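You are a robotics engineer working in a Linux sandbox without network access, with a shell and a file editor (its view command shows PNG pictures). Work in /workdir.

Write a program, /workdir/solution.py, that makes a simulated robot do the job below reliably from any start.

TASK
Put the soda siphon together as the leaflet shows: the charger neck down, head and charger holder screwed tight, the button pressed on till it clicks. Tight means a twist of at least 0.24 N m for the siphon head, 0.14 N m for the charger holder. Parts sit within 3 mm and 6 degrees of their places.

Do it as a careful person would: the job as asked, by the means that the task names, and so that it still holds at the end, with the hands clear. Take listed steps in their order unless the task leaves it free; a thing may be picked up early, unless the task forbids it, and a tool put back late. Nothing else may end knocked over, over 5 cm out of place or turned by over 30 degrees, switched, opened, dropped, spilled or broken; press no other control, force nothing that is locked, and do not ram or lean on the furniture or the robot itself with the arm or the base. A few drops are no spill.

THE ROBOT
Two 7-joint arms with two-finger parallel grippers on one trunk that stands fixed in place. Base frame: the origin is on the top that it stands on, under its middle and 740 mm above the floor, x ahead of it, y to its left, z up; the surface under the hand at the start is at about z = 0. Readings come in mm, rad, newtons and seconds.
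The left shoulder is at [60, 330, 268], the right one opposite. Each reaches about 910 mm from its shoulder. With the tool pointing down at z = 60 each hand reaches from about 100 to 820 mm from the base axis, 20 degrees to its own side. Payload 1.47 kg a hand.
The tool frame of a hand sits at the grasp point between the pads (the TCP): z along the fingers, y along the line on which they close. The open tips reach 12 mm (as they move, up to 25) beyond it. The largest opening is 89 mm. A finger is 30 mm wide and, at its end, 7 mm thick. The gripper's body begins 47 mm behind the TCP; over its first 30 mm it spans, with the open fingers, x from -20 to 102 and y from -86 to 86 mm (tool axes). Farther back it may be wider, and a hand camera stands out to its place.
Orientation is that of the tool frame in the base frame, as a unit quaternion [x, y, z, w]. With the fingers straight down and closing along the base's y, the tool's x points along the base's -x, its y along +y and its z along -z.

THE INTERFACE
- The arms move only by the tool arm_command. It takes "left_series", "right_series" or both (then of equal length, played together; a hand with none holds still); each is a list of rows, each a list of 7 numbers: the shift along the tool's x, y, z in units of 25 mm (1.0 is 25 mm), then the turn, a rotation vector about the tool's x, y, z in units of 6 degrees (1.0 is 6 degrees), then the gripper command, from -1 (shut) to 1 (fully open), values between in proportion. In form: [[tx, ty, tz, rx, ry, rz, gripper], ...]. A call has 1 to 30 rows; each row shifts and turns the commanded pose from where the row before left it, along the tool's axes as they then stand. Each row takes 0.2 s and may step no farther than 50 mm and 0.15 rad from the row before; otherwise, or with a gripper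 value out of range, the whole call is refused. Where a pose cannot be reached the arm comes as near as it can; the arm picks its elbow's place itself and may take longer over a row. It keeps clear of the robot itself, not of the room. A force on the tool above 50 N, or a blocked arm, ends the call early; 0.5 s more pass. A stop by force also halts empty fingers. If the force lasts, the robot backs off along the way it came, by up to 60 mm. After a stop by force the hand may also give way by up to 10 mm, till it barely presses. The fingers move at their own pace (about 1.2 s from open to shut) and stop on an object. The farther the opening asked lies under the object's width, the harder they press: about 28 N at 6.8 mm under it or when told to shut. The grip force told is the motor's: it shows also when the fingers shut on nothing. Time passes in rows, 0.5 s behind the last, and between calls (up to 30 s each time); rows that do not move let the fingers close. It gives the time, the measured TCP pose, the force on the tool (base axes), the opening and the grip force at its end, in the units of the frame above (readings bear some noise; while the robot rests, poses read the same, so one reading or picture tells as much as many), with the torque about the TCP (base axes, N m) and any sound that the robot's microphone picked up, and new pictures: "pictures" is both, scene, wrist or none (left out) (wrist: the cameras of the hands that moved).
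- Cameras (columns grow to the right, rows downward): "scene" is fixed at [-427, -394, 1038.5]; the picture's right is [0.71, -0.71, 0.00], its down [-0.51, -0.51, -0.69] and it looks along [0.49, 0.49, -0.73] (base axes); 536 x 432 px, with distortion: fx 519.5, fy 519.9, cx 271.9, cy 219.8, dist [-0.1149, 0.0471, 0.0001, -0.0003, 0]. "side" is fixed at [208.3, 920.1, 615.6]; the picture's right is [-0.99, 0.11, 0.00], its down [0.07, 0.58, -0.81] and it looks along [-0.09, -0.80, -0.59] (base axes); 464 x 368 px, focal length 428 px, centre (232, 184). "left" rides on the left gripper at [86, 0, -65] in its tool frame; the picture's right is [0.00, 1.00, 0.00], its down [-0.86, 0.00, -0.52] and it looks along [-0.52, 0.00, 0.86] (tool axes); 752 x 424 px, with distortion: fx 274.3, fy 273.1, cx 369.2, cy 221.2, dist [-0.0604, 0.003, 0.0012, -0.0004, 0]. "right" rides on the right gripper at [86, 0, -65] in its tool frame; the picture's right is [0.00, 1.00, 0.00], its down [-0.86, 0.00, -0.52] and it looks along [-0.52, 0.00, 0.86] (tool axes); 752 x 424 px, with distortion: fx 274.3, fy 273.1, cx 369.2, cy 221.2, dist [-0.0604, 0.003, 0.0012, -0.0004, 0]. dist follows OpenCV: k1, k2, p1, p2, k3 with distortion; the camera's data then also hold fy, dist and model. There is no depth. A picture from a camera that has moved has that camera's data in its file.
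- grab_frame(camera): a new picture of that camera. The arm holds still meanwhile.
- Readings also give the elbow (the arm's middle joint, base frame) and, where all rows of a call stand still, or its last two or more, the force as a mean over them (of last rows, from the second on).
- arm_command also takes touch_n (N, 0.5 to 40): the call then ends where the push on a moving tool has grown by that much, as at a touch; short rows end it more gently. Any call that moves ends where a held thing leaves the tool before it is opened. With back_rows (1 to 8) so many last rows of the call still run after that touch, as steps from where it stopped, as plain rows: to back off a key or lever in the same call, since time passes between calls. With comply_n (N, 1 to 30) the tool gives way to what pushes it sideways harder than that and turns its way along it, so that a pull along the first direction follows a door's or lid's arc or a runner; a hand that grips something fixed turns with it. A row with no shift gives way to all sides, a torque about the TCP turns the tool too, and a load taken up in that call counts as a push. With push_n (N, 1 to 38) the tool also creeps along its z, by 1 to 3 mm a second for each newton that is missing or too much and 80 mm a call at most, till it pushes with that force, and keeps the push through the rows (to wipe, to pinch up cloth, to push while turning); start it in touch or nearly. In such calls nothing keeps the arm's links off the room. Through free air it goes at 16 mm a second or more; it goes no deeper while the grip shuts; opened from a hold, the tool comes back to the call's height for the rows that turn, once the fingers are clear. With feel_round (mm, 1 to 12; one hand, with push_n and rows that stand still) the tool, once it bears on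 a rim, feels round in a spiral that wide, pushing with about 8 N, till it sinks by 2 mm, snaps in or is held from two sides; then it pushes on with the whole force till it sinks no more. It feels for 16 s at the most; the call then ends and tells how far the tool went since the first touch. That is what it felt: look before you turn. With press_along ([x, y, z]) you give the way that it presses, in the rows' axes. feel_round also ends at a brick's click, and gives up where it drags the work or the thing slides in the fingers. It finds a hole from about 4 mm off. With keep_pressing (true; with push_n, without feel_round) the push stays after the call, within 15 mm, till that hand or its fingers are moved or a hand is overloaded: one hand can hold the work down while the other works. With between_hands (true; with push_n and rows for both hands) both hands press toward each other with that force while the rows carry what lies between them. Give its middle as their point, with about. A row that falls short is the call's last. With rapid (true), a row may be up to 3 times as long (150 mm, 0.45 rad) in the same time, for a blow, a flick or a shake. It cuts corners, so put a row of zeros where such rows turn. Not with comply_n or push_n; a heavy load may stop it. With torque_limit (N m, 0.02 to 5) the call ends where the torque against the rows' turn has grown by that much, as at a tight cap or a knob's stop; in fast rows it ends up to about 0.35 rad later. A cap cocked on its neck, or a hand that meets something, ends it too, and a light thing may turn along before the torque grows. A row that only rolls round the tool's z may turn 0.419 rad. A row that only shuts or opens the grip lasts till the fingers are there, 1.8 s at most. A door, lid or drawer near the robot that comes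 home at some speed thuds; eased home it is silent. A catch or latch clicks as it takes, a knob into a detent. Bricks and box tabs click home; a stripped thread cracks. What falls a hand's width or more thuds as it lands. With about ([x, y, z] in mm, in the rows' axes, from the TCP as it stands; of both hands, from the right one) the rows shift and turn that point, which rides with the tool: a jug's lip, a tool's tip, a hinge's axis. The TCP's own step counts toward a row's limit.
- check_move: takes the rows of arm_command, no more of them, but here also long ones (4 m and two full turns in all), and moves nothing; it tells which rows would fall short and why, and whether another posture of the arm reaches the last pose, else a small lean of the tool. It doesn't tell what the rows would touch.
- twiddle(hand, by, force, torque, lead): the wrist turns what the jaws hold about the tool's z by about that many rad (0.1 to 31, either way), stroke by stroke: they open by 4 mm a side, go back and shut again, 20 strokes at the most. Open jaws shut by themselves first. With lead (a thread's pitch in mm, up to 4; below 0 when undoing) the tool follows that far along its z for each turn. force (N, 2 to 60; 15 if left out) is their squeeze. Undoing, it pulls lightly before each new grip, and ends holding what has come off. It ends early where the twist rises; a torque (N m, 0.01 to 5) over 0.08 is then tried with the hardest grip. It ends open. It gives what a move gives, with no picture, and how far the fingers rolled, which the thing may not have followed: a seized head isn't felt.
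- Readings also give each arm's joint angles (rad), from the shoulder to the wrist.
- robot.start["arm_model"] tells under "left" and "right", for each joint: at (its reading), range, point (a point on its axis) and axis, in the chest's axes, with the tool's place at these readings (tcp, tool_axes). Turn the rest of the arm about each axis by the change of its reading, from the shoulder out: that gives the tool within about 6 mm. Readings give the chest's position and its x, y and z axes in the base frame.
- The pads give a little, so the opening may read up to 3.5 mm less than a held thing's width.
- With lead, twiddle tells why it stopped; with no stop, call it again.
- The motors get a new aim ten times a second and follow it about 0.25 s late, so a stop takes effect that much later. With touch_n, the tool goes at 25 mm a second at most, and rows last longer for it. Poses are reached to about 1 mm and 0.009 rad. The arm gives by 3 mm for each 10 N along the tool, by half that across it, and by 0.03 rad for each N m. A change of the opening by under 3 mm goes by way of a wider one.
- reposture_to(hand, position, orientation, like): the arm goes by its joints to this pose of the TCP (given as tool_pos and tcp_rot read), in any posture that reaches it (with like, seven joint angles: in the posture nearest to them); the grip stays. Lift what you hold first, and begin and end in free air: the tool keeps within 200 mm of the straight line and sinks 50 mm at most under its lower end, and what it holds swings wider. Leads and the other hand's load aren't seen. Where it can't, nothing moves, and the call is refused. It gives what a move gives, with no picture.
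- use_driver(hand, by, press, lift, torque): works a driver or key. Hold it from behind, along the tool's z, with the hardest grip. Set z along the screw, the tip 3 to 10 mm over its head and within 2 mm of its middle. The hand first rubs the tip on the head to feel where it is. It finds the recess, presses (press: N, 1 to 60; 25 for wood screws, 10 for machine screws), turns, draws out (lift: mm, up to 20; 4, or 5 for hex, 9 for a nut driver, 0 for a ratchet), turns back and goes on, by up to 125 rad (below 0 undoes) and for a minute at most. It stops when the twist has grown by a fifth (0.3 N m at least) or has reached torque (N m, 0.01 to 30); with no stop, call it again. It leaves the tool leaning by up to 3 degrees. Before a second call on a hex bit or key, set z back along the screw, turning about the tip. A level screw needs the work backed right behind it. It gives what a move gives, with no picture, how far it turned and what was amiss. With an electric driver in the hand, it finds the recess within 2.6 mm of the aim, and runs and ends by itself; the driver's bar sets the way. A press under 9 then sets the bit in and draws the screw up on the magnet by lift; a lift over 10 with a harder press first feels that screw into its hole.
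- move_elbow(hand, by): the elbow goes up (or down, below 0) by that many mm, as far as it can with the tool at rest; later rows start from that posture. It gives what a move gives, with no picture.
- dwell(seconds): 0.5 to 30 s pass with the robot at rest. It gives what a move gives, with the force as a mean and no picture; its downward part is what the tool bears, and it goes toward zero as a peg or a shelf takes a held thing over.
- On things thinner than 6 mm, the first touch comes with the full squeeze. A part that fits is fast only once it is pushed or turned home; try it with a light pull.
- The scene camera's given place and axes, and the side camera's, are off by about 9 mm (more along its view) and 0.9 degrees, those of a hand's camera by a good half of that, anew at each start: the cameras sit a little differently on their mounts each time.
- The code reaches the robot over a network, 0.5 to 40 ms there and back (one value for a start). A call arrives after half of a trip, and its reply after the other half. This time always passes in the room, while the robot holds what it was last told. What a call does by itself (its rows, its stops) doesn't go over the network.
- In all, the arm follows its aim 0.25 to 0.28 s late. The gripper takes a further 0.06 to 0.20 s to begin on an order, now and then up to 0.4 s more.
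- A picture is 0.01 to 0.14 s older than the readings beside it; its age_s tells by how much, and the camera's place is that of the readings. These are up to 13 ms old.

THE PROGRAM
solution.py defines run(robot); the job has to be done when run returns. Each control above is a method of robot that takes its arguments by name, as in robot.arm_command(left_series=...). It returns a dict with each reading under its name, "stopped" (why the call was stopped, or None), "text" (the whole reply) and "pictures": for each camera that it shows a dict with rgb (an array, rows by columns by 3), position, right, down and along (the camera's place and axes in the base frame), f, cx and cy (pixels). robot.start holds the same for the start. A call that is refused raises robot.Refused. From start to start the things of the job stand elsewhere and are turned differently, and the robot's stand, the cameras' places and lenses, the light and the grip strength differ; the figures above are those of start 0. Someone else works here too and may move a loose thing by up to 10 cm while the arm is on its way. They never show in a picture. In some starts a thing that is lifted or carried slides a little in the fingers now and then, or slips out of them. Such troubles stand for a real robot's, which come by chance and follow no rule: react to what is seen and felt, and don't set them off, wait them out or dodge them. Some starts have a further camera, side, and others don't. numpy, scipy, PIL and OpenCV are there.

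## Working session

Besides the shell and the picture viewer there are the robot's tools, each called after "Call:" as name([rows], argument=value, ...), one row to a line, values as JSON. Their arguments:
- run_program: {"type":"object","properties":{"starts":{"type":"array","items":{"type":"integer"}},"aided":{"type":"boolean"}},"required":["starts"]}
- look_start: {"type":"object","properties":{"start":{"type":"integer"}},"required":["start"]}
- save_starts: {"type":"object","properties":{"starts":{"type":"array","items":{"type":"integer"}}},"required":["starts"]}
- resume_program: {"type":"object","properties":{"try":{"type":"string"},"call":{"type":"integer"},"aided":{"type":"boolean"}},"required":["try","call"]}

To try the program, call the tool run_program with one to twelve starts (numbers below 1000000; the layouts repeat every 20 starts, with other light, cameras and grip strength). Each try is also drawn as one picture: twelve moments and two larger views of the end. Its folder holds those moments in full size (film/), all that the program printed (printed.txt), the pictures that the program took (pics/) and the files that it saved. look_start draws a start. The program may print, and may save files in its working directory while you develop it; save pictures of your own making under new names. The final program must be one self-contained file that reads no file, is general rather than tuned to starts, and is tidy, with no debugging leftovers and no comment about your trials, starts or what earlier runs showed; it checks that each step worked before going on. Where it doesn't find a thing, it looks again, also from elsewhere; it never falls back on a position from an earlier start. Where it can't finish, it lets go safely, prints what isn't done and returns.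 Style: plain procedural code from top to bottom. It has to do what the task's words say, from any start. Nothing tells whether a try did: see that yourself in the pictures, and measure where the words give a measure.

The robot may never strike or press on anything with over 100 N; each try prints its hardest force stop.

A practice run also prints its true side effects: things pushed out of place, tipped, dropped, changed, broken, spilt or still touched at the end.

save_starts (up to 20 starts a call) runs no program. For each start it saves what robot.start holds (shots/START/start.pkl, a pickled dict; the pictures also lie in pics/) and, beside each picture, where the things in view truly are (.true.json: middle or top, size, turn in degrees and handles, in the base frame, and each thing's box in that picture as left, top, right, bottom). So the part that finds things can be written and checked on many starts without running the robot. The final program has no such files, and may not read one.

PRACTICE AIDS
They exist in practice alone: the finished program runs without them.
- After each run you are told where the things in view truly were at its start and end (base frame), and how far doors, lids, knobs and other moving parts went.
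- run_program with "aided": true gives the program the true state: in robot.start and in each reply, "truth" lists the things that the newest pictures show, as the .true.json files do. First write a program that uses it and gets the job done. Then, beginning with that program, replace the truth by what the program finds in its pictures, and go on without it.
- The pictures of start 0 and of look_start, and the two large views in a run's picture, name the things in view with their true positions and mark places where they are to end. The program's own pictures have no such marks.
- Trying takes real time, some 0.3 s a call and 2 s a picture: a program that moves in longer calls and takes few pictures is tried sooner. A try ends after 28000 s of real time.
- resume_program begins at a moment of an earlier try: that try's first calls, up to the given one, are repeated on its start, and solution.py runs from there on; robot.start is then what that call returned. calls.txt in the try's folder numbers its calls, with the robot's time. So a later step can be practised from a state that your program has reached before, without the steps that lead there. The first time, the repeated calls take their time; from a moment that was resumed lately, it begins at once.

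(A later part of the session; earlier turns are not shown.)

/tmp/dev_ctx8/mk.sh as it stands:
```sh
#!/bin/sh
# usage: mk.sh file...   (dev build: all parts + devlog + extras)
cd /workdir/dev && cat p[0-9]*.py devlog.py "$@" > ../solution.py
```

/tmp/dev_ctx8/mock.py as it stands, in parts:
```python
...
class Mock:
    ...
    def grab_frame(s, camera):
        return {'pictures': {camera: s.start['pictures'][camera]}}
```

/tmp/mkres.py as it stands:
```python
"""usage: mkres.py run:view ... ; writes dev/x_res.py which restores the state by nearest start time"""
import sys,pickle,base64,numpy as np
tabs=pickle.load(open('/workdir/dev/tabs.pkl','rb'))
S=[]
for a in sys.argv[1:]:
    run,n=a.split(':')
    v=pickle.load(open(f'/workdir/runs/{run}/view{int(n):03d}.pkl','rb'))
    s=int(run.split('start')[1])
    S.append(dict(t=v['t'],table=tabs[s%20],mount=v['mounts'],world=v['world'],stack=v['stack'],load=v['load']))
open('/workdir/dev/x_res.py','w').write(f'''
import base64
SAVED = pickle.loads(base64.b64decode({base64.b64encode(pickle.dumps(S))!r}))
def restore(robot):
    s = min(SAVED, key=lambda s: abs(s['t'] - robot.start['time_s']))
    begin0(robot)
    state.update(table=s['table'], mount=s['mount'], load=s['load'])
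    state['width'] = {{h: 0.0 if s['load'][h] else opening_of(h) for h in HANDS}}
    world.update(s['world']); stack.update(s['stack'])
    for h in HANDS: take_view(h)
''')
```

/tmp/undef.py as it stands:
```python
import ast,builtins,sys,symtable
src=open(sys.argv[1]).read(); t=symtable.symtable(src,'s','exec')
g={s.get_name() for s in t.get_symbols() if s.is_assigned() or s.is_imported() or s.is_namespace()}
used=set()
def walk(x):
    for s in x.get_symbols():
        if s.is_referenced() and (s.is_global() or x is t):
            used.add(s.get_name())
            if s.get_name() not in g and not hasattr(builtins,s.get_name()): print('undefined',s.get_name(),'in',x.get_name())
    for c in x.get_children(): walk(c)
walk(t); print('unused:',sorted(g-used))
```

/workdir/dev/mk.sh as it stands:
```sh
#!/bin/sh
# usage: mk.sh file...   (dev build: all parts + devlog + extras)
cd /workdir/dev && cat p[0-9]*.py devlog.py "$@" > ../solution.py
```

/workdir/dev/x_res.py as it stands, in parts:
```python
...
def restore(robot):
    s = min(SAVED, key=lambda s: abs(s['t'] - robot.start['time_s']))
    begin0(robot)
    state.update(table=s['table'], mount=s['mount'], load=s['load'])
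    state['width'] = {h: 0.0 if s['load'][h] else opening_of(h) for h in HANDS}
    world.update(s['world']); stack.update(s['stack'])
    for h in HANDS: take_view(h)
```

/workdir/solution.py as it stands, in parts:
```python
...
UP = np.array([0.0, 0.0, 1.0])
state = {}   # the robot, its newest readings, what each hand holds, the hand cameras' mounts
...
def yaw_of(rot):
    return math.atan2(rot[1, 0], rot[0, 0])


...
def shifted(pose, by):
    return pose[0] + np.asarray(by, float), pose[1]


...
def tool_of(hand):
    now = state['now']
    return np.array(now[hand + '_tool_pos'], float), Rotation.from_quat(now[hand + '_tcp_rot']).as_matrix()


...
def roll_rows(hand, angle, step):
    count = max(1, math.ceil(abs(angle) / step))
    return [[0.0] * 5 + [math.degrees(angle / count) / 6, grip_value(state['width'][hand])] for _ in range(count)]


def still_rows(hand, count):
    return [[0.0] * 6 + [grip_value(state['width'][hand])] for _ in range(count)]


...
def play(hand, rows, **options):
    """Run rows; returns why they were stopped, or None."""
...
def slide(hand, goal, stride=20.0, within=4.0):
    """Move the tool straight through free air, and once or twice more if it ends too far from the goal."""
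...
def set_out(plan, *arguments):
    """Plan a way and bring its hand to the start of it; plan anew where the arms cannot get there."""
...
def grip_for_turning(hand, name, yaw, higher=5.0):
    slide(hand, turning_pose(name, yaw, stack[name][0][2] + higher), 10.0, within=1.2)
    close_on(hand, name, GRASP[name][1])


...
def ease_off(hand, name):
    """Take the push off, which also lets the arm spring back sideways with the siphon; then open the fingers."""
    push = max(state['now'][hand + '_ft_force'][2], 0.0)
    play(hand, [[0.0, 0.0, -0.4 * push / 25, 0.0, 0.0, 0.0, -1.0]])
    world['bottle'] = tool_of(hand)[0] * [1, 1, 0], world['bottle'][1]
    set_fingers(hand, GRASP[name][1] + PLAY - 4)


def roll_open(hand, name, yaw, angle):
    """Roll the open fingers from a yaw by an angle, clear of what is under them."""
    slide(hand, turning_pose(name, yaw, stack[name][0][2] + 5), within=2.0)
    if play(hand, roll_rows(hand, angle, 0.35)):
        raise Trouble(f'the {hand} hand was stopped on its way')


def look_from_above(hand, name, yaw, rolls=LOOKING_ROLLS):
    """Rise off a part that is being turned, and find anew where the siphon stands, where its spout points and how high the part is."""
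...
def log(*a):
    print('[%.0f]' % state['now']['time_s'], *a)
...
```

View /workdir/runs/035_start26/film.png

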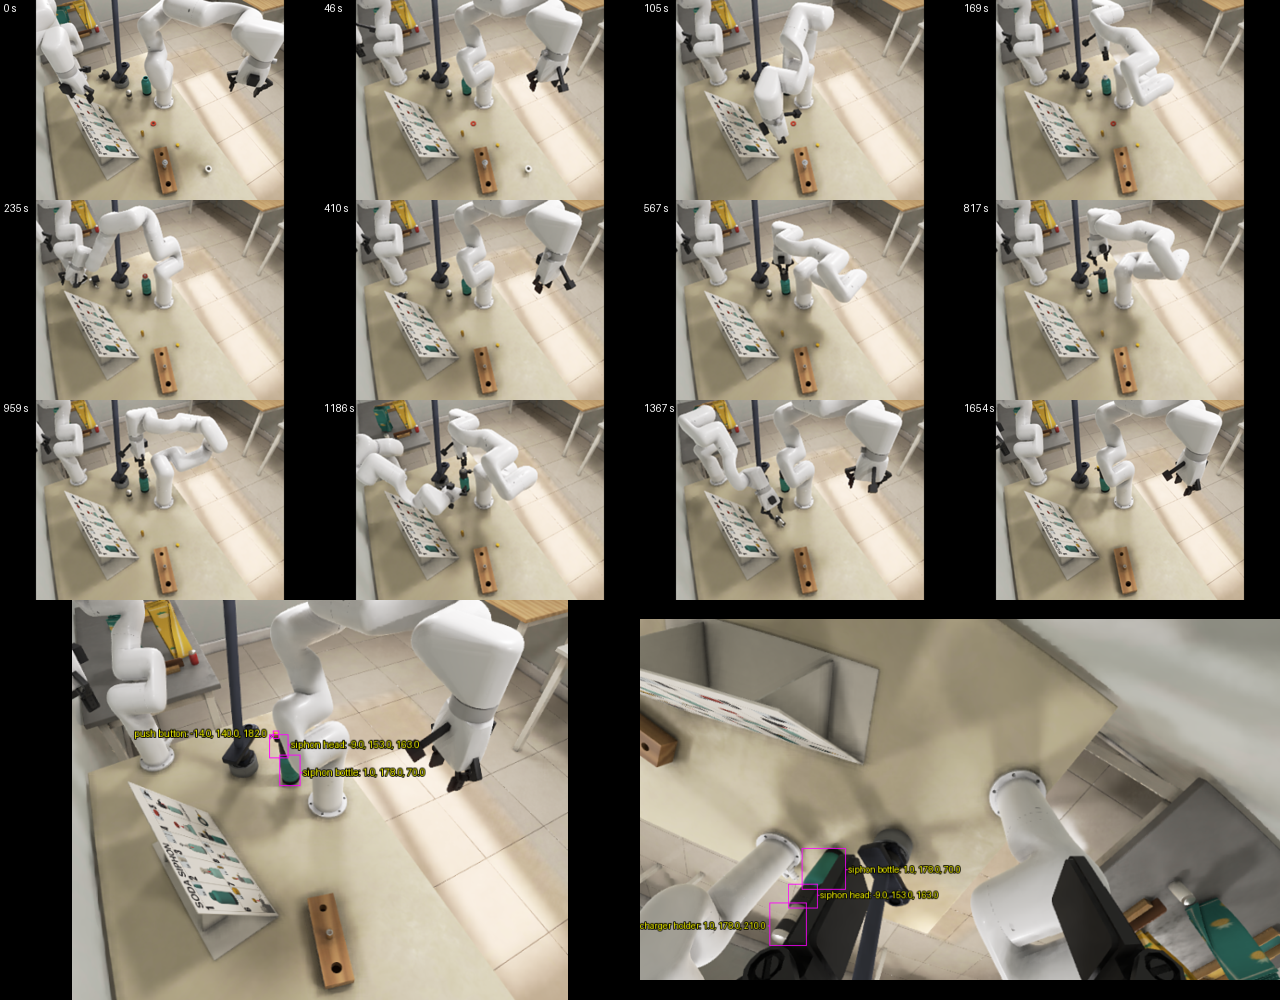

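```bash
cd /workdir && python /tmp/mkres.py 035_start26:41 && cat > dev/x_t2.py <<'E'
def tr(tag, cam='left'):
    r = state['robot'].grab_frame(camera=cam)
    T = {t['name']: t for t in r['truth']}
    if 'siphon head' in T and 'siphon bottle' in T:
        b, h = T['siphon bottle'], T['siphon head']
        log('   TRUTH', tag, b['centre'], 'tilt', b['tilt'], 'yaw', b['yaw'], 'head z', h['foot_top_z'], 'tilt', h['tilt'], 'rel yaw %.0f' % ((h['yaw'] - b['yaw']) % 360), [(n[:5], T[n]['centre']) for n in T if n[:4] in ('rise', 'gask')])
    return T
def log_call(hand):
    now = state['now']
    log('  call', np.array(now[hand + '_tool_pos']), 'z axis', 1000 * tool_of(hand)[1][:2, 2], 'yaw %.0f' % math.degrees(yaw_of(-tool_of(hand)[1])), 'F', np.array(now[hand + '_ft_force']), 'T', np.array(now[hand + '_wrist_torque']), 'w', now[hand + '_opening'], (now['stopped'] or '')[:30], [l for l in now['text'].splitlines() if 'heard' in l])
def run(robot):
    restore(robot); state['save'] = False
    name = 'head'
    T = tr('begin')
    if 'siphon head' not in T or abs(T['siphon head']['foot_top_z'][0] - 137) > 1: return
    way = set_out(plan_screwing, name)
    hand, yaw = way['hand'], yaw_of(-way['path'][0][1])
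    look_from_above(hand, name, yaw)
    for k in range(2):
        grip_for_turning(hand, name, yaw)
        play(hand, still_rows(hand, 3), push_n=11); tr('pushed')
        for j in range(6):
            play(hand, roll_rows(hand, 0.3, 0.15) + still_rows(hand, 2), push_n=11); tr('turned')
        ease_off(hand, name); roll_open(hand, name, yaw - 1.8, -1.8); tr('open')
    slide(hand, shifted(tool_of(hand), 50 * UP))
    print('\n' * 3000)
E
sh dev/mk.sh x_res.py x_t2.py && python /tmp/undef.py solution.py
```

```text
unused: ['dump', 'run', 'show', 'time']
```

Call:
resume_program(try="035_start26", call=229, aided=true)

```text
start 26: the program ran to its end; ended at 455 s after 3 calls; force stops 0; side effects: none; picture: runs/036_start26/film.png
truly, at the start (base frame, mm): siphon bottle middle [23.0, 200.0, 70.0], turned -179.0 degrees; level tube middle [416.0, 676.0, 21.0], turned 11.0 degrees; riser tube middle [479.0, 470.0, 74.0], turned -150.0 degrees; gasket ring middle [239.0, 323.0, 4.0], turned 87.0 degrees; gas charger middle [334.0, 295.0, 32.0], turned 118.0 degrees; siphon head middle [1.0, -154.0, 35.0], turned -33.0 degrees; push button middle [328.0, 496.0, 8.0], turned 144.0 degrees; charger holder middle [106.0, 110.0, 36.0], turned -170.0 degrees; soda siphon leaflet middle [419.0, 96.0, 133.0], turned -125.0 degrees
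truly, at the end (base frame, mm): siphon bottle middle [23.0, 200.0, 70.0], turned -179.0 degrees; level tube middle [23.0, 199.0, 129.0], turned -150.0 degrees; riser tube middle [23.0, 198.0, 97.0], turned -74.0 degrees; gasket ring middle [23.0, 198.0, 156.0], turned -35.0 degrees; gas charger middle [334.0, 295.0, 32.0], turned 118.0 degrees; siphon head middle [90.0, -173.0, 18.0], turned 116.0 degrees; push button middle [328.0, 496.0, 8.0], turned 144.0 degrees; charger holder middle [106.0, 110.0, 36.0], turned -170.0 degrees
[455]    TRUTH begin [23.0, 200.0, 70.0] tilt 0 yaw -179.0 head z [-21.0, 57.0] tilt 90 rel yaw 295 [('riser', [23.0, 198.0, 97.0]), ('gaske', [23.0, 198.0, 156.0])]
```

```bash
cd /workdir && grep -v '^$' runs/036_start26/printed.txt | cut -c1-190 | tail -60
```

```text
[455]    TRUTH begin [23.0, 200.0, 70.0] tilt 0 yaw -179.0 head z [-21.0, 57.0] tilt 90 rel yaw 295 [('riser', [23.0, 198.0, 97.0]), ('gaske', [23.0, 198.0, 156.0])]
```

```bash
cd /workdir; ls dev; wc -l dev/p*.py; cat dev/mk.sh; cat /tmp/ed.py
```

```text
base0.py
devlog.py
kin0.py
loadrun.py
mk.sh
mock.py
off.py
old5
old6
p1_arm.py
p2_camera.py
p3_table.py
p4_shapes.py
p5_fit.py
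p6_find.py
p7_survey.py
p8_plan.py
p9_job.py
tabs.pkl
viz.py
x_body.py
x_cock.py
x_collect.py
x_common.py
x_drop.py
x_drop2.py
x_exp1.py
x_exp2.py
x_exp3.py
x_exp4.py
x_keep.py
x_probe.py
x_res.py
x_run.py
x_t1.py
x_t2.py
   616 dev/p1_arm.py
   173 dev/p2_camera.py
    45 dev/p3_table.py
   142 dev/p4_shapes.py
   118 dev/p5_fit.py
   249 dev/p6_find.py
   142 dev/p7_survey.py
   321 dev/p8_plan.py
   464 dev/p9_job.py
  2270 total
#!/bin/sh
# usage: mk.sh file...   (dev build: all parts + devlog + extras)
cd /workdir/dev && cat p[0-9]*.py devlog.py "$@" > ../solution.py
def sub(p,a,b,n=1):
    p='/workdir/dev/'+p; s=open(p).read(); assert s.count(a)==n,(p,a,s.count(a)); open(p,'w').write(s.replace(a,b))
def between(p,a,b,new):
    p='/workdir/dev/'+p; s=open(p).read(); assert s.count(a)==1,(p,a,s.count(a)); i=s.index(a); j=s.index(b,i+1) if b else len(s); open(p,'w').write(s[:i]+new+s[j:])
```

```bash
cd /workdir; cat dev/p9_job.py
```

```text
# ---------------------------------------------------------------- taking and placing

def holding(name):
    return next((hand for hand in HANDS if state['load'][hand] and state['load'][hand][0] == name), None)


def close_on(hand, name, width, within=2.5):
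    """Shut the fingers, and check by their opening that they have the part."""
    wide = state['width'][hand]
    set_fingers(hand, 0.0)
    log('  shut on', name, opening_of(hand), state['now'][hand + '_gripper_force'], np.array(state['now'][hand + '_ft_force']))  #DEV
    if abs(opening_of(hand) - width) > within:
        set_fingers(hand, wide)
        raise Trouble(f'the fingers missed the {name}')


def draw_back(hand):
    """Lead a hand out the way it came in."""
    poses, state['way back'][hand] = state['way back'][hand], []
    for pose in reversed(poses):
        slide(hand, pose, 12.0)


def fetch(name):
    """Take a part, with a last look from close by, and lift it clear."""
    way = set_out(plan_fetching, name)
    hand, before = way['hand'], world[name]
    view, move = look_at(hand, name)
    upright = tilt_of(before[1]) < 0.1
    if name in state['last seen'] and before[0][2] < 100:
        check_rest(name, view)
    if upright:
        move = world[name][0] - before[0], np.eye(3)
    path = [compose(move, pose) for pose in way['path']]
    state['way back'][hand] = path[:1]
    slide(hand, path[1], within=1.5)
    for k in range(2, len(path)):
        state['way back'][hand] = path[:k]
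        if feel_toward(hand, path[k], 5.0) and np.linalg.norm(tool_of(hand)[0] - path[-1][0]) > 2:
            raise Trouble(f'the fingers touched something by the {name}')
    close_on(hand, name, way['part'], 2.5 if upright else 4.5)
    planned, real = [compose(invert(tool), world[name]) for tool in (path[-1], tool_of(hand))]
    state['load'][hand] = name, (real[0] * [1, 0, 1] + planned[0] * [0, 1, 0], real[1])
    state['misses'] = 0
    del world[name]
    draw_back(hand)


def load_pose(hand):
    return compose(tool_of(hand), state['load'][hand][1])


def carrying(hand, spot, height):
    """The tool's pose with the held part upright at a height over a spot, turned no more than needed."""
    return compose(standing(*spot[:2], height, yaw_of(load_pose(hand)[1])), invert(state['load'][hand][1]))


def heard(*sounds):
    return any(sound in state['heard'] for sound in sounds)


def lower(hand, name):
    """Lower the held part till it bears on its seat. Where it lands on a rim, try again a little aside."""
    foot, touch = seat_of(name)
    goes_over = {'gasket': 'riser tube', 'head': 'gasket'}.get(name)
    entry = compose(world['bottle'], stack[goes_over])[0] if goes_over else foot
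    first = state['dice'].uniform(0, 2 * math.pi)
    for k, radius in enumerate((0.0, 1.3, 1.5, 1.8, 2.3, 2.8)):
        aside = radius * heading(first + 2.4 * k)
        slide(hand, carrying(hand, entry + aside, touch + 5), within=0.5)
        state['heard'] = ''
        if not (feel_toward(hand, carrying(hand, foot + 0.5 * aside, foot[2] - 1.5), 3.0, 2.0 if name == 'button' else 3.5)
                or feel_toward(hand, shifted(tool_of(hand), -6 * UP), 2.0, 1.0)):
            raise Trouble(f'there is nothing under the {name}')
        short = load_pose(hand)[0][2] - foot[2]
        log('  lowered', name, 'short %.1f' % short, 'aside', (load_pose(hand)[0] - foot)[:2], np.array(state['now'][hand + '_ft_force']), state['heard'])  #DEV
        if press_on(hand) if name == 'button' else name == 'bottle' or short < SEAT[name][2]:
            return
        slide(hand, shifted(tool_of(hand), UP * (touch + 5 - load_pose(hand)[0][2])), 10.0)
    state['misses'] += 1
    raise Trouble(f'the {name} does not go in')


def press_on(hand):
    """Press the button down, gently enough not to tip the bottle. Returns whether it clicked."""
    if not heard('snap', 'click') and load_pose(hand)[0][2] < SEAT['button'][1] - 3:
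        feel_toward(hand, shifted(tool_of(hand), -5 * UP), 7.0, 1.0)
    return heard('snap', 'click')


def let_go(hand):
    """Open the fingers; returns the pose that the part had."""
    pose = load_pose(hand)
    state['last seen'][state['load'][hand][0]], state['load'][hand] = pose[0], None
    set_fingers(hand, min(opening_of(hand) + PLAY, WIDEST))
    return pose


def lay_down(hand):
    """Put the held part down on a free spot."""
    way = set_out(plan_laying, hand)
    state['way back'][hand] = way['path'][:1]
    slide(hand, way['path'][1])
    feel_toward(hand, shifted(way['path'][2], -UP), 2.0, 2.0)
    let_go(hand)
    draw_back(hand)


def move_bottle(hand):
    """Stand the held bottle on its site."""
    way = set_out(plan_placing, 'bottle', hand, state['load'][hand][1])
    measure_load(take_view(hand))
    state['way back'][hand] = way['path'][1:2]
    slide(hand, way['path'][1])
    lower(hand, 'bottle')
    place, rot = let_go(hand)
    world['bottle'], state['site'] = standing(*place[:2], 0.0, yaw_of(rot)), None
    state['way back'][hand] = [shifted(tool_of(hand), 60 * UP)]
    draw_back(hand)


def put_on(hand):
    """Put the held part on its seat, let go, and see that it sits there. A slanting view only tells that the bottle is still there."""
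    name = state['load'][hand][0]
    way = set_out(plan_placing, name, hand, state['load'][hand][1])
    before = world['bottle']
    view = look_at(hand, 'bottle')[0]
    slanting = unit(before[0] + UP * SEAT[name][1] - camera_of(view)[0])[2] > -0.78
    if slanting:
        world['bottle'] = before
    measure_load(view)
    if not fit_to_seat(name, state['load'][hand][1], opening_of(hand)):
        raise Trouble(f'the {name} sits badly in the fingers')
    path = [shifted(pose, world['bottle'][0] - before[0]) for pose in way['path']]
    state['way back'][hand] = path[:2]
    slide(hand, path[1])
    lower(hand, name)
    rot = let_go(hand)[1]
    if name == 'head':
        world['bottle'] = standing(*world['bottle'][0], yaw_of(rot))
    stack[name] = standing(*SEAT[name][0])
    draw_back(hand)
    confirm(name, None if slanting else look_at(hand, 'bottle')[0])
    if name == 'button' and heard('pop'):
        world[name] = compose(world['bottle'], stack.pop(name))
        raise Trouble('the button came off again')
    print(f'The {name} is in place.')


# ---------------------------------------------------------------- checking the siphon

def look_down_on_bottle():
    """Two pictures of the siphon from above."""
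    way = set_out(plan_looking)
    first = look_at(way['hand'], 'bottle')[0]
    slide(way['hand'], way['path'][1])
    return [first, take_view(way['hand'])]


def measure_seated(name, views):
    """Where a part's foot is in the bottle's frame, if it shows at or over its seat; otherwise None."""
    noted = stack.pop(name)
    doubts = level_doubts(1.0) + [[0, 0, 3.0, 0, 0, 0]]
    pose, match = fit_widely(name, views, compose(world['bottle'], noted), doubts, [2.0, 2.0, 4.0])
    log_fit('seated', name, pose, match)  #DEV
    stack[name] = noted
    return compose(invert(world['bottle']), pose)[0] if match > 0.3 else None


def is_seated(name, foot):
    """Whether a part with its foot here sits on its seat, or on its thread."""
    lowest, highest = THREAD.get(name, SEAT[name][0][2:])[0], SEAT[name][0][2]
    return foot is not None and np.linalg.norm((foot - SEAT[name][0])[:2]) < 4 and lowest - 6 < foot[2] < highest + 4


def confirm(name, view=None):
    """See that a part sits on its seat, if need be with a second look. One that does not is taken off the stack."""
    foot = view and measure_seated(name, [view])
    if not is_seated(name, foot):
        foot = measure_seated(name, look_down_on_bottle())
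    if not is_seated(name, foot):
        rot = stack.pop(name)[1]
        if foot is not None:
            world[name] = compose(world['bottle'], (foot, rot))
        raise Trouble(f'the {name} is not on its seat')
    if name in ('riser tube', 'gasket'):
        stack[name] = standing(*foot[:2], SEAT[name][0][2])
    return foot


def recover(name):
    """Find a thing that has gone. A part that was lost over the bottle may have fallen into place."""
    spot = state['last seen'][name]
    if name != 'bottle' and spot[2] > 20 and np.linalg.norm((spot - seat_of(name)[0])[:2]) < 20:
        for hand in HANDS:
            park(hand)
        state['last seen'][name], stack[name] = spot * [1, 1, 0], standing(*SEAT[name][0])
        confirm(name)
    else:
        search(name)
    if name == 'bottle' and 'head' not in stack:
        choose_site()


# ---------------------------------------------------------------- screwing

def grip_for_turning(hand, name, yaw, higher=5.0):
    slide(hand, turning_pose(name, yaw, stack[name][0][2] + higher), 10.0, within=1.2)
    close_on(hand, name, GRASP[name][1])


def turn(hand, name, angle, step, **options):
    """Roll the gripped part on by an angle, or till the twist rises. Returns how far it went, and whether it was stopped."""
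    before = yaw_of(tool_of(hand)[1])
    stopped = play(hand, roll_rows(hand, angle, step) + still_rows(hand, 3 * (step < 0.05)), **options)
    place, rot = tool_of(hand)
    if opening_of(hand) < GRASP[name][1] - 6 or np.linalg.norm((place - world['bottle'][0])[:2]) > 8:
        raise Trouble(f'the fingers lost the {name}')
    world['bottle'] = place * [1, 1, 0], world['bottle'][1]
    turned = (before - yaw_of(rot) + 0.3) % (2 * math.pi) - 0.3
    log('  turned %.2f of %.2f' % (turned, angle), 'z %.1f' % place[2], np.array(state['now'][hand + '_ft_force']), 'T', state['now'][hand + '_wrist_torque'][2])  #DEV
    return turned, bool(stopped)


def ease_off(hand, name):
    """Take the push off, which also lets the arm spring back sideways with the siphon; then open the fingers."""
    push = max(state['now'][hand + '_ft_force'][2], 0.0)
    play(hand, [[0.0, 0.0, -0.4 * push / 25, 0.0, 0.0, 0.0, -1.0]])
    world['bottle'] = tool_of(hand)[0] * [1, 1, 0], world['bottle'][1]
    set_fingers(hand, GRASP[name][1] + PLAY - 4)


def roll_open(hand, name, yaw, angle):
    """Roll the open fingers from a yaw by an angle, clear of what is under them."""
    slide(hand, turning_pose(name, yaw, stack[name][0][2] + 5), within=2.0)
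    if play(hand, roll_rows(hand, angle, 0.35)):
        raise Trouble(f'the {hand} hand was stopped on its way')


def look_from_above(hand, name, yaw, rolls=LOOKING_ROLLS):
    """Rise off a part that is being turned, and find anew where the siphon stands, where its spout points and how high the part is."""
    height, views = stack[name][0][2] + 60, []
    slide(hand, turning_pose(name, yaw, height))
    set_fingers(hand, GRASP[name][1] + PLAY + 16)
    for roll in rolls[::-1]:
        slide(hand, turning_pose(name, yaw - roll, height))
        views.append(take_view(hand))
    pose, match = fit_standing('bottle', views, world['bottle'][0], 3.0)
    log_fit('above', 'bottle', pose, match)  #DEV
    if match < SHOWS:
        state['last seen']['bottle'] = world.pop('bottle')[0]
        raise Trouble('the bottle is not where it was')
    world['bottle'] = pose
    foot = measure_seated(name, views)
    if not is_seated(name, foot):
        confirm(name)
        raise Trouble(f'the {name} did not show well')
    stack[name] = standing(0, 0, np.clip(foot[2], THREAD[name][0], SEAT[name][0][2]))
    set_fingers(hand, GRASP[name][1] + PLAY - 4)


def run_down(hand, name, yaw, stroke):
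    """Screw a part down, stroke by stroke, till it sits. A light push keeps the bottle from turning along.

    Returns whether a rising twist ended it."""
    seat, stops = THREAD[name][0], 0
    to_go = (stack[name][0][2] - seat) / PITCH * 2 * math.pi
    for _ in range(round(1.5 * to_go / stroke) + 3):
        grip_for_turning(hand, name, yaw)
        play(hand, still_rows(hand, 3), push_n=11)
        turned, stopped = turn(hand, name, stroke, 0.25, push_n=11, torque_limit=0.11)
        to_go -= 0.9 * turned
        stops = stops + 1 if stopped else 0
        stack[name] = standing(0, 0, seat + max(to_go, 0) * PITCH / (2 * math.pi))
        ease_off(hand, name)
        roll_open(hand, name, yaw - turned, -turned)
        if to_go < (5 if stopped else -5) or stops == 2:
            break
    return stops > 0


def turn_back(hand, name, yaw, stroke):
    """Turn a part that has caught its thread askew back by most of a turn, so that it can start anew."""
    print(f'The {name} binds; turning it back.')
    for _ in range(math.ceil(5 / stroke)):
        roll_open(hand, name, yaw, stroke)
        grip_for_turning(hand, name, yaw - stroke)
        play(hand, still_rows(hand, 4), push_n=18)
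        turn(hand, name, -stroke, 0.25, push_n=18)
        ease_off(hand, name)


def spin_spout_from(hand, name, yaw, side, stroke):
    """Turn the whole siphon on the table till a hand that comes from a side has room under the spout."""
    for _ in range(3):
        past = (side - yaw_of(world['bottle'][1])) % (2 * math.pi)
        if SPOUT_ROOM < past < 2 * math.pi - SPOUT_ROOM - 0.7:
            return
        grip_for_turning(hand, name, yaw)
        turned = turn(hand, name, min((2.4 - past) % (2 * math.pi), stroke), 0.2)[0]
        ease_off(hand, name)
        roll_open(hand, name, yaw - turned, -turned)
        look_from_above(hand, name, yaw)


def hold_bottle(hand, beside):
    way = set_out(plan_hold, hand, beside, yaw_of(world['bottle'][1]))
    state['way back'][hand] = way['path'][:1]
    slide(hand, way['path'][1], within=1.5)
    state['way back'][hand] = way['path'][:2]
    if feel_toward(hand, way['path'][2], 6.0, 5.0):
        raise Trouble('the fingers touched something by the bottle')
    close_on(hand, 'bottle', 59.5)


def tighten(hand, name, push):
    """Turn the part on in small steps till the wrist reads the twist that it is to have. Returns the twist that it bore."""
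    wanted, twists = THREAD[name][2], []
    play(hand, still_rows(hand, 5), push_n=push)
    for _ in range(24):
        step = 0.0 if twists and twists[-1] > wanted - 0.02 else 0.05
        turn(hand, name, step, 0.025, push_n=push)
        twists.append(abs(state['now'][hand + '_wrist_torque'][2]))
        if len(twists) > 2 and np.mean(twists[-3:]) > wanted - 0.03:
            break
    return max(np.convolve(twists, np.ones(3) / 3))


def screw_tight(name):
    """Screw a part down and tighten it, with the other hand on the bottle or else pressing it hard on the table."""
    way = set_out(plan_screwing, name)
    hand, helper, yaw = way['hand'], other_hand(way['hand']), yaw_of(-way['path'][0][1])
    state['way back'][hand] = way['path'][:1]
    look_from_above(hand, name, yaw)
    for _ in range(4):
        stopped = run_down(hand, name, yaw, way['stroke'])
        look_from_above(hand, name, yaw)
        share_left = (stack[name][0][2] - THREAD[name][0]) / (SEAT[name][0][2] - THREAD[name][0])
        if share_left < (0.5 if stopped else 0.25):
            break
        if share_left >= 0.5:
            turn_back(hand, name, yaw, way['stroke'])
    else:
        raise Trouble(f'the {name} does not screw down')
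    stack[name] = standing(0, 0, THREAD[name][0])
    if way['hold']:
        spin_spout_from(hand, name, yaw, yaw_of(way['hold']['path'][-1][1]), way['stroke'])
        hold_bottle(helper, way['postures'][2])
        look_from_above(hand, name, yaw, (0.0,))
    grip_for_turning(hand, name, yaw, 0.0)
    twist = tighten(hand, name, {'head': 25, 'holder': 6}[name] if way['hold'] else {'head': 36, 'holder': 20}[name])
    ease_off(hand, name)
    slide(hand, shifted(tool_of(hand), 45 * UP))
    set_fingers(helper, WIDEST)
    draw_back(helper)
    look_from_above(hand, name, yaw)
    state['way back'][hand] = []
    if twist < THREAD[name][3]:
        raise Trouble(f'the {name} did not come tight')
    stack[name] = standing(0, 0, THREAD[name][0])
    state['tight'].append(name)
    print(f'The {name} is screwed on with {twist:.2f} N m.')


# ---------------------------------------------------------------- the job

def is_done(name):
    return name in stack and (name not in THREAD or name in state['tight'])


def can_be_seated(hand):
    """Whether it is worth taking the held part to its seat as it sits in the fingers."""
    name, grip = state['load'][hand]
    return state['misses'] < 3 and fit_to_seat(name, grip, opening_of(hand)) and (state['tried'] or plan_placing(name, hand, grip))


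def do_next_step(name):
    """Do what is due next for a part, or first for the bottle if that is not standing where it should."""
    if holding('bottle') or 'bottle' not in world or tilt_of(world['bottle'][1]) > 0.1 or state['site'] is not None:
        name = 'bottle'
    hand = holding(name)
    if name in stack:
        screw_tight(name)
    elif not hand:
        (fetch if name in world else recover)(name)
    elif can_be_seated(hand):
        (move_bottle if name == 'bottle' else put_on)(hand)
    else:
        lay_down(hand)


def get_clear():
    """After a trouble: open the empty hands and lead both out the way they came in."""
    for hand in HANDS:
        try:
            if state['load'][hand] is None and state['width'][hand] == 0:
                push = np.clip(state['now'][hand + '_ft_force'][2], 0, 40)
                if push > 3:
                    play(hand, rows_to(hand, shifted(tool_of(hand), 0.4 * push * UP), 20.0))
                set_fingers(hand, min(max(opening_of(hand), 26) + PLAY, WIDEST))
            draw_back(hand)
        except Trouble as trouble:
            print(f'While drawing back, {trouble}.')


def assemble(name):
    """Work on a part, step by step and through troubles, till it is done."""
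    troubles = []
    for _ in range(50):
        if is_done(name):
            return
        try:
            do_next_step(name)
            state['tried'].clear()
        except Trouble as trouble:
            print(f'Trouble: {trouble}.')
            log('^')  #DEV
            get_clear()
            troubles.append(str(trouble))
            if troubles.count(troubles[-1]) > 8:
                raise Stuck(f'time after time {trouble}') from trouble
    raise Stuck(f'too much went wrong with the {name}')


def check_button():
    """See that the button is still on after the turning, and press it on again if not."""
    try:
        confirm('button')
    except Trouble as trouble:
        print(f'Trouble: {trouble}.')
        assemble('button')


def finish():
    """Put down what is still held, and draw both arms up."""
    for hand in HANDS:
        try:
            if state['load'][hand]:
                lay_down(hand)
            park(hand)
        except Trouble as trouble:
            print(f'At the end, {trouble}.')


def run(robot):
    for known in (state, world, stack):
        known.clear()
    state.update({'robot': robot, 'now': robot.start, 'dice': np.random.default_rng(0), 'mount': {}, 'heard': '',
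                  'width': dict.fromkeys(HANDS, WIDEST), 'load': dict.fromkeys(HANDS), 'last seen': {}, 'tried': [], 'tight': [], 'misses': 0,
                  'trail': {hand: [] for hand in HANDS}, 'way back': {hand: [] for hand in HANDS}})
    views = [make_view(name, picture) for name, picture in robot.start['pictures'].items()]
    [keep_view(view, robot.start) for view in views]  #DEV
    try:
        take_stock(views)
        choose_site()
        for name in ORDER:
            assemble(name)
        check_button()
        print('The siphon is assembled.')
    except Stuck as reason:
        print(f'Stopped, because {reason}. Not done: ' + ', '.join(name for name in ORDER if not is_done(name)) + '.')
    finish()
```

```bash
cd /workdir; cat dev/p8_plan.py
```

```text
# ---------------------------------------------------------------- the parts' measures, and plans for handling them

ORDER = ('level tube', 'riser tube', 'gasket', 'head', 'button', 'charger', 'holder')

# how near to a part's foot the fingers may come, and its width there
GRASP = {'bottle': (124, 35), 'level tube': (32, 32), 'riser tube': (124, 12), 'gasket': (1, 31),
         'head': (50, 26), 'button': (3, 19), 'charger': (30, 18), 'holder': (38, 36)}
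PLAY = 19.0   # by so much the fingers open wider than a part

# in the bottle's frame: where a part's foot comes to rest, its height at the first touch, and how much higher it may be let go
SEAT = {'level tube': ((0, 0, 108), 140, 14), 'riser tube': ((0, 0, 29), 149, 10), 'gasket': ((0, 0, 152), 165, 5),
        'head': ((0, 0, 137.2), 165, 4), 'button': ((41, 0, 174), 183, 2), 'charger': ((0, 0, 174), 198, 6),
        'holder': ((0, 0, 186), 238, 6)}

# height of a screwed part's foot when tight, and of the finger tips over it; the twist that it is given, and the least that will do
THREAD = {'head': (128, 47.5, 0.40, 0.29), 'holder': (174, 38, 0.25, 0.18)}
PITCH = 3.0
SPOUT_ROOM = 1.1             # the angle that the spout keeps from the hand that holds the bottle
LOOKING_ROLLS = (0.0, 1.5)   # the spout may be hidden in one picture from above, but not in two that are rolled like this

YAWS = np.arange(18) * math.pi / 9
GOOD = 20.0        # the rating of a way that needs no better one


def gripping(name, yaw, lean, shy):
    """The tool on an upright part, in the part's frame.

    A leaning hand takes it near the pads' lower corner. A shy one reaches only just past the part's middle."""
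    height, width = GRASP[name]
    rot, aside = tool_down(yaw, lean), np.clip(25 * lean, -10, 10)
    back = min((15 + abs(aside)) * math.cos(lean) - 8, 0.35 * (HEIGHT[name] - height) / max(abs(math.tan(lean)), 0.01))
    tips = UP * (height + (15 - abs(aside)) * abs(math.sin(lean))) - shy * math.copysign(back, lean) * heading(yaw)
    return tips - rot @ [aside, 0, tip_reach(width)], rot


def pad_corners(tips, rot):
    return tips[..., None, :] + np.array([[-15, 0, 0], [15, 0, 0], [-15, 0, -30], [15, 0, -30]]) @ rot.T


def pinch(name, rot, floor):
    """Where a tool with these axes best takes a part, however it lies, with its pads no nearer to the part's foot than floor.

    Both pads are to bear on the part, opposite each other. Returns the tool's pose and the part's width there, or None."""
    pose = world[name]
    middle = middle_of(name, pose)
    skin = (skin_of(name, pose) - middle) @ rot
    corner = skin.min(0) * [1, 0, 1] - [27, 0, 27]
    cells = np.round((skin - corner)[:, ::2] / 1.5).astype(int)
    flanks = np.full((2, *cells.max(0) + 19), -99, np.float32)
    for flank, side in zip(flanks, (-1, 1)):
        np.maximum.at(flank, tuple(cells.T), side * skin[:, 1])
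    pads = np.lib.stride_tricks.sliding_window_view(flanks, (21, 21), (1, 2))
    spots = np.argwhere(np.ones(pads.shape[1:3]))
    tips = corner + [15, 0, 30] + 1.5 * np.insert(spots, 1, 0, axis=1)
    corners = pad_corners(middle + tips @ rot.T, rot)
    allowed = ((corners[..., 2] > 1.5) & ((corners - pose[0]) @ pose[1][:, 2] > floor)).all(1)
    if not allowed.any():
        return None
    pads, tips = pads[:, spots[allowed, 0], spots[allowed, 1]], tips[allowed]
    reaches = pads.max((2, 3))
    inset = np.minimum(10 - np.abs(np.arange(-10, 11)), 3) / 3
    bearing = ((pads > np.maximum(reaches[..., None, None] - 0.6, -90)).all(0) * np.outer(inset, inset)).sum((1, 2))
    best = np.argmax(1.5 * np.minimum(bearing, 20) - 0.2 * np.linalg.norm(tips - [0, 0, 12], axis=1))
    width = float(reaches[:, best].sum())
    if bearing[best] < 3 or width > WIDEST - 12:
        return None
    return (middle + rot @ (tips[best] + [0, (reaches[1, best] - reaches[0, best]) / 2, -tip_reach(width)]), rot), width


def lean_in(grip):
    """The lean that the hand has when the part in it is upright; above 0 the camera is on the lower side."""
    return math.atan2(-grip[1][0, 2], -grip[1][2, 2])


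def fit_to_seat(name, grip, width):
    """Whether a part that is held like this can be put on its seat."""
    corners = (pad_corners(UP * tip_reach(width), np.eye(3)) - grip[0]) @ grip[1][:, 2]
    return abs(grip[1][1, 2]) < 0.1 and -1.65 < lean_in(grip) < 1.35 and corners.min() > GRASP[name][0] - 5


def grips_on(name, lean, manner):
    """Groups of tool poses that take a part firmly or shyly for its seat, or else anyhow; each with the part's width."""
    pose, anyhow = world[name], manner == 'anyhow'
    if tilt_of(pose[1]) < 0.1 and not anyhow:
        return [([compose(pose, gripping(name, yaw, lean, manner == 'shyly')) for yaw in YAWS], GRASP[name][1])]
    if manner == 'shyly':
        return []
    yaws = math.atan2(pose[1][1, 2], pose[1][0, 2]) + np.arange(4) * math.pi / 2 if abs(pose[1][2, 2]) < 0.98 else YAWS
    rots = [rot for rot in (tool_down(yaw, lean) for yaw in yaws) if anyhow or rot[:, 2] @ pose[1][:, 2] < 0.1]
    grips = filter(None, (pinch(name, rot, -999 if anyhow else GRASP[name][0] - 1) for rot in rots))
    return [([tool], width) for tool, width in grips if anyhow or fit_to_seat(name, compose(invert(tool), pose), width)]


def lifts_clear(name, offsets):
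    """Whether a part touches nothing when it is taken from its place by way of these offsets."""
    balls = load_balls(name, world[name])
    along = np.vstack([np.linspace(a, b, 5) for a, b in zip(offsets, offsets[1:])])
    skip = (name, 'bottle' if world[name][0][2] > 20 else 'rack' if name == 'riser tube' else name)
    gaps = (room_distance(balls[:, :3] + along[:, None], skip) - balls[:, 3]).min(1)
    return gaps.min() > min(gaps[-1] - 1, 3)


def grasp_paths(name, tools):
    """Paths from hovering to gripping: from above, or sidelong to a part that stands under something."""
    above = np.outer((130 if name == 'riser tube' and tilt_of(world[name][1]) < 0.1 else 70, 42, 0), UP)
    paths = [[shifted(tool, by) for by in above] for tool in tools] if lifts_clear(name, above) else []
    for tool in tools if abs(tools[0][1][2, 2]) < 0.98 else ():
        back = -unit(tool[1][:, 2] * [1, 1, 0])
        sidelong = [80 * back + 45 * UP, 50 * back + 6 * UP, 4 * UP, 0 * UP]
        if not lifts_clear(name, above) and lifts_clear(name, sidelong):
            paths.append([shifted(tool, by) for by in sidelong])
    return paths


def seat_of(name):
    """Where a part's foot is to rest, and the height from which on it may touch. The bottle's seat is its site on the table."""
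    if name == 'bottle':
        return state['site'], 4.0
    return compose(world['bottle'], standing(*SEAT[name][0]))[0], SEAT[name][1]


def plan_placing(name, hand, grip, waits=(0.0, 0.5, 1.0)):
    """The way of a held part to its seat: by a spot from which the camera sees past it to the seat, then straight down."""
    foot, touch = seat_of(name)
    camera, angle = np.array([86.0, 0.0, -65.0]), 0.3 - 0.2 * lean_in(grip)
    paths = []
    for yaw in YAWS:
        seated = compose(standing(*foot, yaw), invert(grip))
        over, rot = shifted(seated, UP * (touch + 25 - foot[2])), seated[1]
        ray = rot @ [-math.sin(angle), 0.0, math.cos(angle)]
        far = max((over[0] + rot @ camera - UP * touch)[2] / -ray[2], 125.0)
        paths.append([(foot * [1, 1, 0] + UP * touch - far * ray - rot @ camera, rot), over, seated])
    for wait in waits:
        way = best_way(hand, paths, GRASP[name][1] + PLAY, ('bottle',) * (name != 'bottle'),
                       waiting_posture(other_hand(hand), wait), (name, grip))
        if way:
            return way
    return None


def laying(name, grip, width):
    """The hand's lean, and its height, at which a held part best comes to stand or lie on the table; and how far amiss that is."""
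    options = []
    for lean in np.arange(-0.95, 0.46, 0.05):
        rot = tool_down(0.0, lean)
        pose = compose((np.zeros(3), rot), grip)
        height = -skin_of(name, pose)[:, 2].min()
        fall = max(1.5 - height - pad_corners(rot[:, 2] * tip_reach(width), rot)[:, 2].min(), 0)
        tilt = tilt_of(pose[1])
        amiss = 0.2 + abs(tilt - RESTS[name][0][0]) if tilt > 0.3 or name in ('riser tube', 'charger') else 4 * tilt
        options.append((amiss + 0.04 * fall + 0.05 * abs(lean), lean, height + fall))
    return min(options)


def plan_grasp(name, manner='firmly', waits=(0.0, 0.5, 1.0)):
    """The way to take a part, with the hand as upright as may be, such that it can be put on its seat, or else laid down better."""
    best, grips = None, {}
    price = 12 if tilt_of(world[name][1]) < 0.1 else 0
    for wait in waits:
        for leans in ((0.0,), (0.25, -0.25), (0.5, -0.5), (0.8, -0.8), (1.05, -1.05)):
            for lean in leans:
                grips[lean] = grips.get(lean) or grips_on(name, lean, manner)
                for tools, width in grips[lean]:
                    paths = grasp_paths(name, tools)
                    for hand in HANDS:
                        way = best_way(hand, paths, min(width + PLAY, WIDEST), (name,), waiting_posture(other_hand(hand), wait))
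                        if way and (best is None or way['rating'] - price * abs(lean) > best['rating']):
                            rating = min(way['rating'], onward_rating(name, way, width, manner == 'anyhow')) - price * abs(lean)
                            best = best_of([best, rating > -40 and dict(way, rating=rating, part=width)])
            if best and price and best['rating'] > GOOD - price * abs(leans[0]) - 4:
                return best
        if best and best['rating'] > 6:
            break
    return best


def onward_rating(name, way, width, anyhow):
    """How well a part that was taken this way can be brought on. A hand that lies flat at the seat sees and aims less well."""
    grip = compose(invert(way['path'][-1]), world[name])
    if anyhow:
        amiss = laying(name, grip, width)[0]
        end_to_end = abs(grip[1][1, 2]) > 0.5
        return GOOD + 10 - 25 * amiss - 18 * end_to_end if amiss < 0.9 else -99
    pose = world.pop(name)
    onward = plan_placing(name, way['hand'], grip, (0.0,))
    world[name] = pose
    return onward['rating'] + 5 - 12 * max(abs(lean_in(grip)) - 1.05, 0) if onward else -99


def plan_fetching(name):
    """The way to take a part. One that seems out of reach is to be looked for again."""
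    way = plan_grasp(name)
    if way is None or way['rating'] < 4:
        way = best_of([way, plan_grasp(name, 'shyly')]) or plan_grasp(name, 'anyhow')
    if way is None:
        state['last seen'][name] = world.pop(name)[0] * [1, 1, 0]
    return way


def free_sites(count, skip=()):
    """Free spots on the table, those that both arms reach best first, and not too close to each other."""
    spots = table_cells(20, 90).reshape(-1, 3)
    room = np.minimum(room_distance(spots + UP * 30, skip), room_distance(spots + UP * 200, skip) - 20)
    room = np.minimum(room, wall_distance(spots) - 60)
    worth = np.minimum(room, 130) - 0.3 * np.linalg.norm(spots - [260, 0, 0], axis=1) - 1e3 * (room < 55)
    sites = []
    for spot in spots[np.argsort(-worth)[:300]]:
        if all(np.linalg.norm(spot - site) > 60 for site in sites):
            sites.append(spot)
    return sites[:count]


def plan_laying(hand):
    """The way to put the held part down on a free spot, if possible such that it can then be taken for its seat."""
    name, grip = state['load'][hand]
    _, lean, height = laying(name, grip, opening_of(hand))
    ways = []
    for site in free_sites(4):
        for yaw in YAWS[::2]:
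            rot = tool_down(yaw, lean)
            tool = site - middle_of(name, compose((np.zeros(3), rot), grip)) * [1, 1, 0] + UP * height, rot
            path = [shifted(tool, UP * up) for up in (70, 14, 0)]
            ways.append(best_way(hand, [path], min(opening_of(hand) + PLAY, WIDEST), (), waiting_posture(other_hand(hand), 0.0), (name, grip)))
    ways = sorted(filter(None, ways), key=lambda way: -min(way['rating'], GOOD))
    for way in ways[:12] if 'bottle' in world else ():
        place, rot = compose(way['path'][-1], grip)
        lying = resting(name, middle_of(name, (place, rot)), *RESTS[name][0], math.atan2(rot[1, 2], rot[0, 2]))
        world[name] = lying if tilt_of(rot) > 0.3 else standing(*place[:2], 0.0, yaw_of(rot))
        onward = plan_grasp(name, waits=(0.0,))
        del world[name]
        if onward and onward['rating'] > 8:
            return way
    return ways[0] if ways else None


def plan_looking():
    """The way for a free hand to two spots from which its camera looks down on the siphon."""
    top = world['bottle'][0] + UP * max([140] + [place[2] + HEIGHT[name] for name, (place, _) in stack.items()])
    rots = [[tool_down(yaw - roll, lean) for roll in LOOKING_ROLLS] for yaw in YAWS for lean in (0.0, -0.4)]
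    paths = [[(top - rot @ [20, 0, 85], rot) for rot in pair] for pair in rots]
    return best_of(best_way(hand, paths, 60.0, (), waiting_posture(other_hand(hand), 0.0)) for hand in HANDS if not state['load'][hand])


def turning_pose(name, yaw, foot_height):
    """The tool straight on a part that is being screwed on."""
    return world['bottle'][0] + UP * (foot_height + THREAD[name][1] + tip_reach(GRASP[name][1])), tool_down(yaw)


def plan_turning(name, hand):
    """The way to screw a part on from above, in strokes as long as there is room for."""
    best = None
    for stroke in (5.4, 3.6, 1.8):
        paths = [[turning_pose(name, yaw - angle, stack[name][0][2] + 55) for angle in LOOKING_ROLLS]
                 + [turning_pose(name, yaw - angle, THREAD[name][0] + 8) for angle in np.arange(0, stroke + 0.1, 0.9)] for yaw in YAWS]
        way = best_way(hand, paths, GRASP[name][1] + PLAY, ('bottle',), waiting_posture(other_hand(hand), 0.0))
        best = best_of([best, way and dict(way, stroke=stroke, rating=way['rating'] - 2 * (5.4 - stroke))])
        if best and best['rating'] > GOOD - 5:
            break
    return best


def plan_hold(hand, beside, spout=None):
    """The way for a hand to hold the bottle from the side, away from the spout if its direction is given."""
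    paths = []
    for yaw in np.arange(24) * math.pi / 12:
        if spout is None or math.cos(spout - 0.35 - (yaw + math.pi)) < math.cos(SPOUT_ROOM + 0.35):
            paths += [[(world['bottle'][0] + UP * (92 + up) - (8 + back) * heading(yaw), tool_down(yaw, math.pi / 2 - 0.4))
                       for back, up in ((90, 40), (45, 8), (0, 0))]]
    parts = dict(stack)
    stack.clear()
    way = best_way(hand, paths, WIDEST, ('bottle',), beside)
    stack.update(parts)
    return way and dict(way, beside=None)


def plan_screwing(name):
    """The way to screw a part on with that hand which best leaves the other one room to hold the bottle."""
    ways = []
    for hand in HANDS:
        way = plan_turning(name, hand)
        if way:
            hold = plan_hold(other_hand(hand), way['postures'][2])
            ways.append(dict(way, hold=hold, rating=min(way['rating'], hold['rating'] + 5) if hold else way['rating'] - 30))
    return best_of(ways)


def site_rating(site, to_beat):
    """Go through the rest of the job in thought with the bottle at a site; returns the rating of its hardest step."""
    things, parts, rating = dict(world), dict(stack), np.inf
    world['bottle'] = site, world['bottle'][1]
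    for name in ORDER:
        if name in world and tilt_of(world[name][1]) < 0.1:
            way = plan_grasp(name, waits=(0.0,))
            rating = min(rating, way['rating'] if way else 0.0)
            state.setdefault('site log', []).append((name, way and (way['hand'], round(way['rating']))))  #DEV
        world.pop(name, None)
        stack.setdefault(name, standing(*SEAT[name][0]))
        if name in THREAD and name not in state['tight']:
            way = plan_screwing(name)
            rating = min(rating, way['rating'] if way else -50.0)
            state['site log'].append(way and (way['hand'], round(way['rating'])))  #DEV
        if rating <= to_beat:
            break
    stack.clear()
    stack.update(parts)
    world.update(things)
    return rating


def choose_site():
    """Leave the bottle where it is if the job can be done there; otherwise find it a better site."""
    state['site log'] = []  #DEV
    state['site'], rating = None, site_rating(world['bottle'][0], -np.inf) + 6
    for site in free_sites(5, ('bottle',)):
        if rating > GOOD - 4:
            break
        if (better := site_rating(site, rating)) > rating:
            state['site'], rating = site, better
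    log('site', state['site'], rating, state['site log'][:9])  #DEV
```

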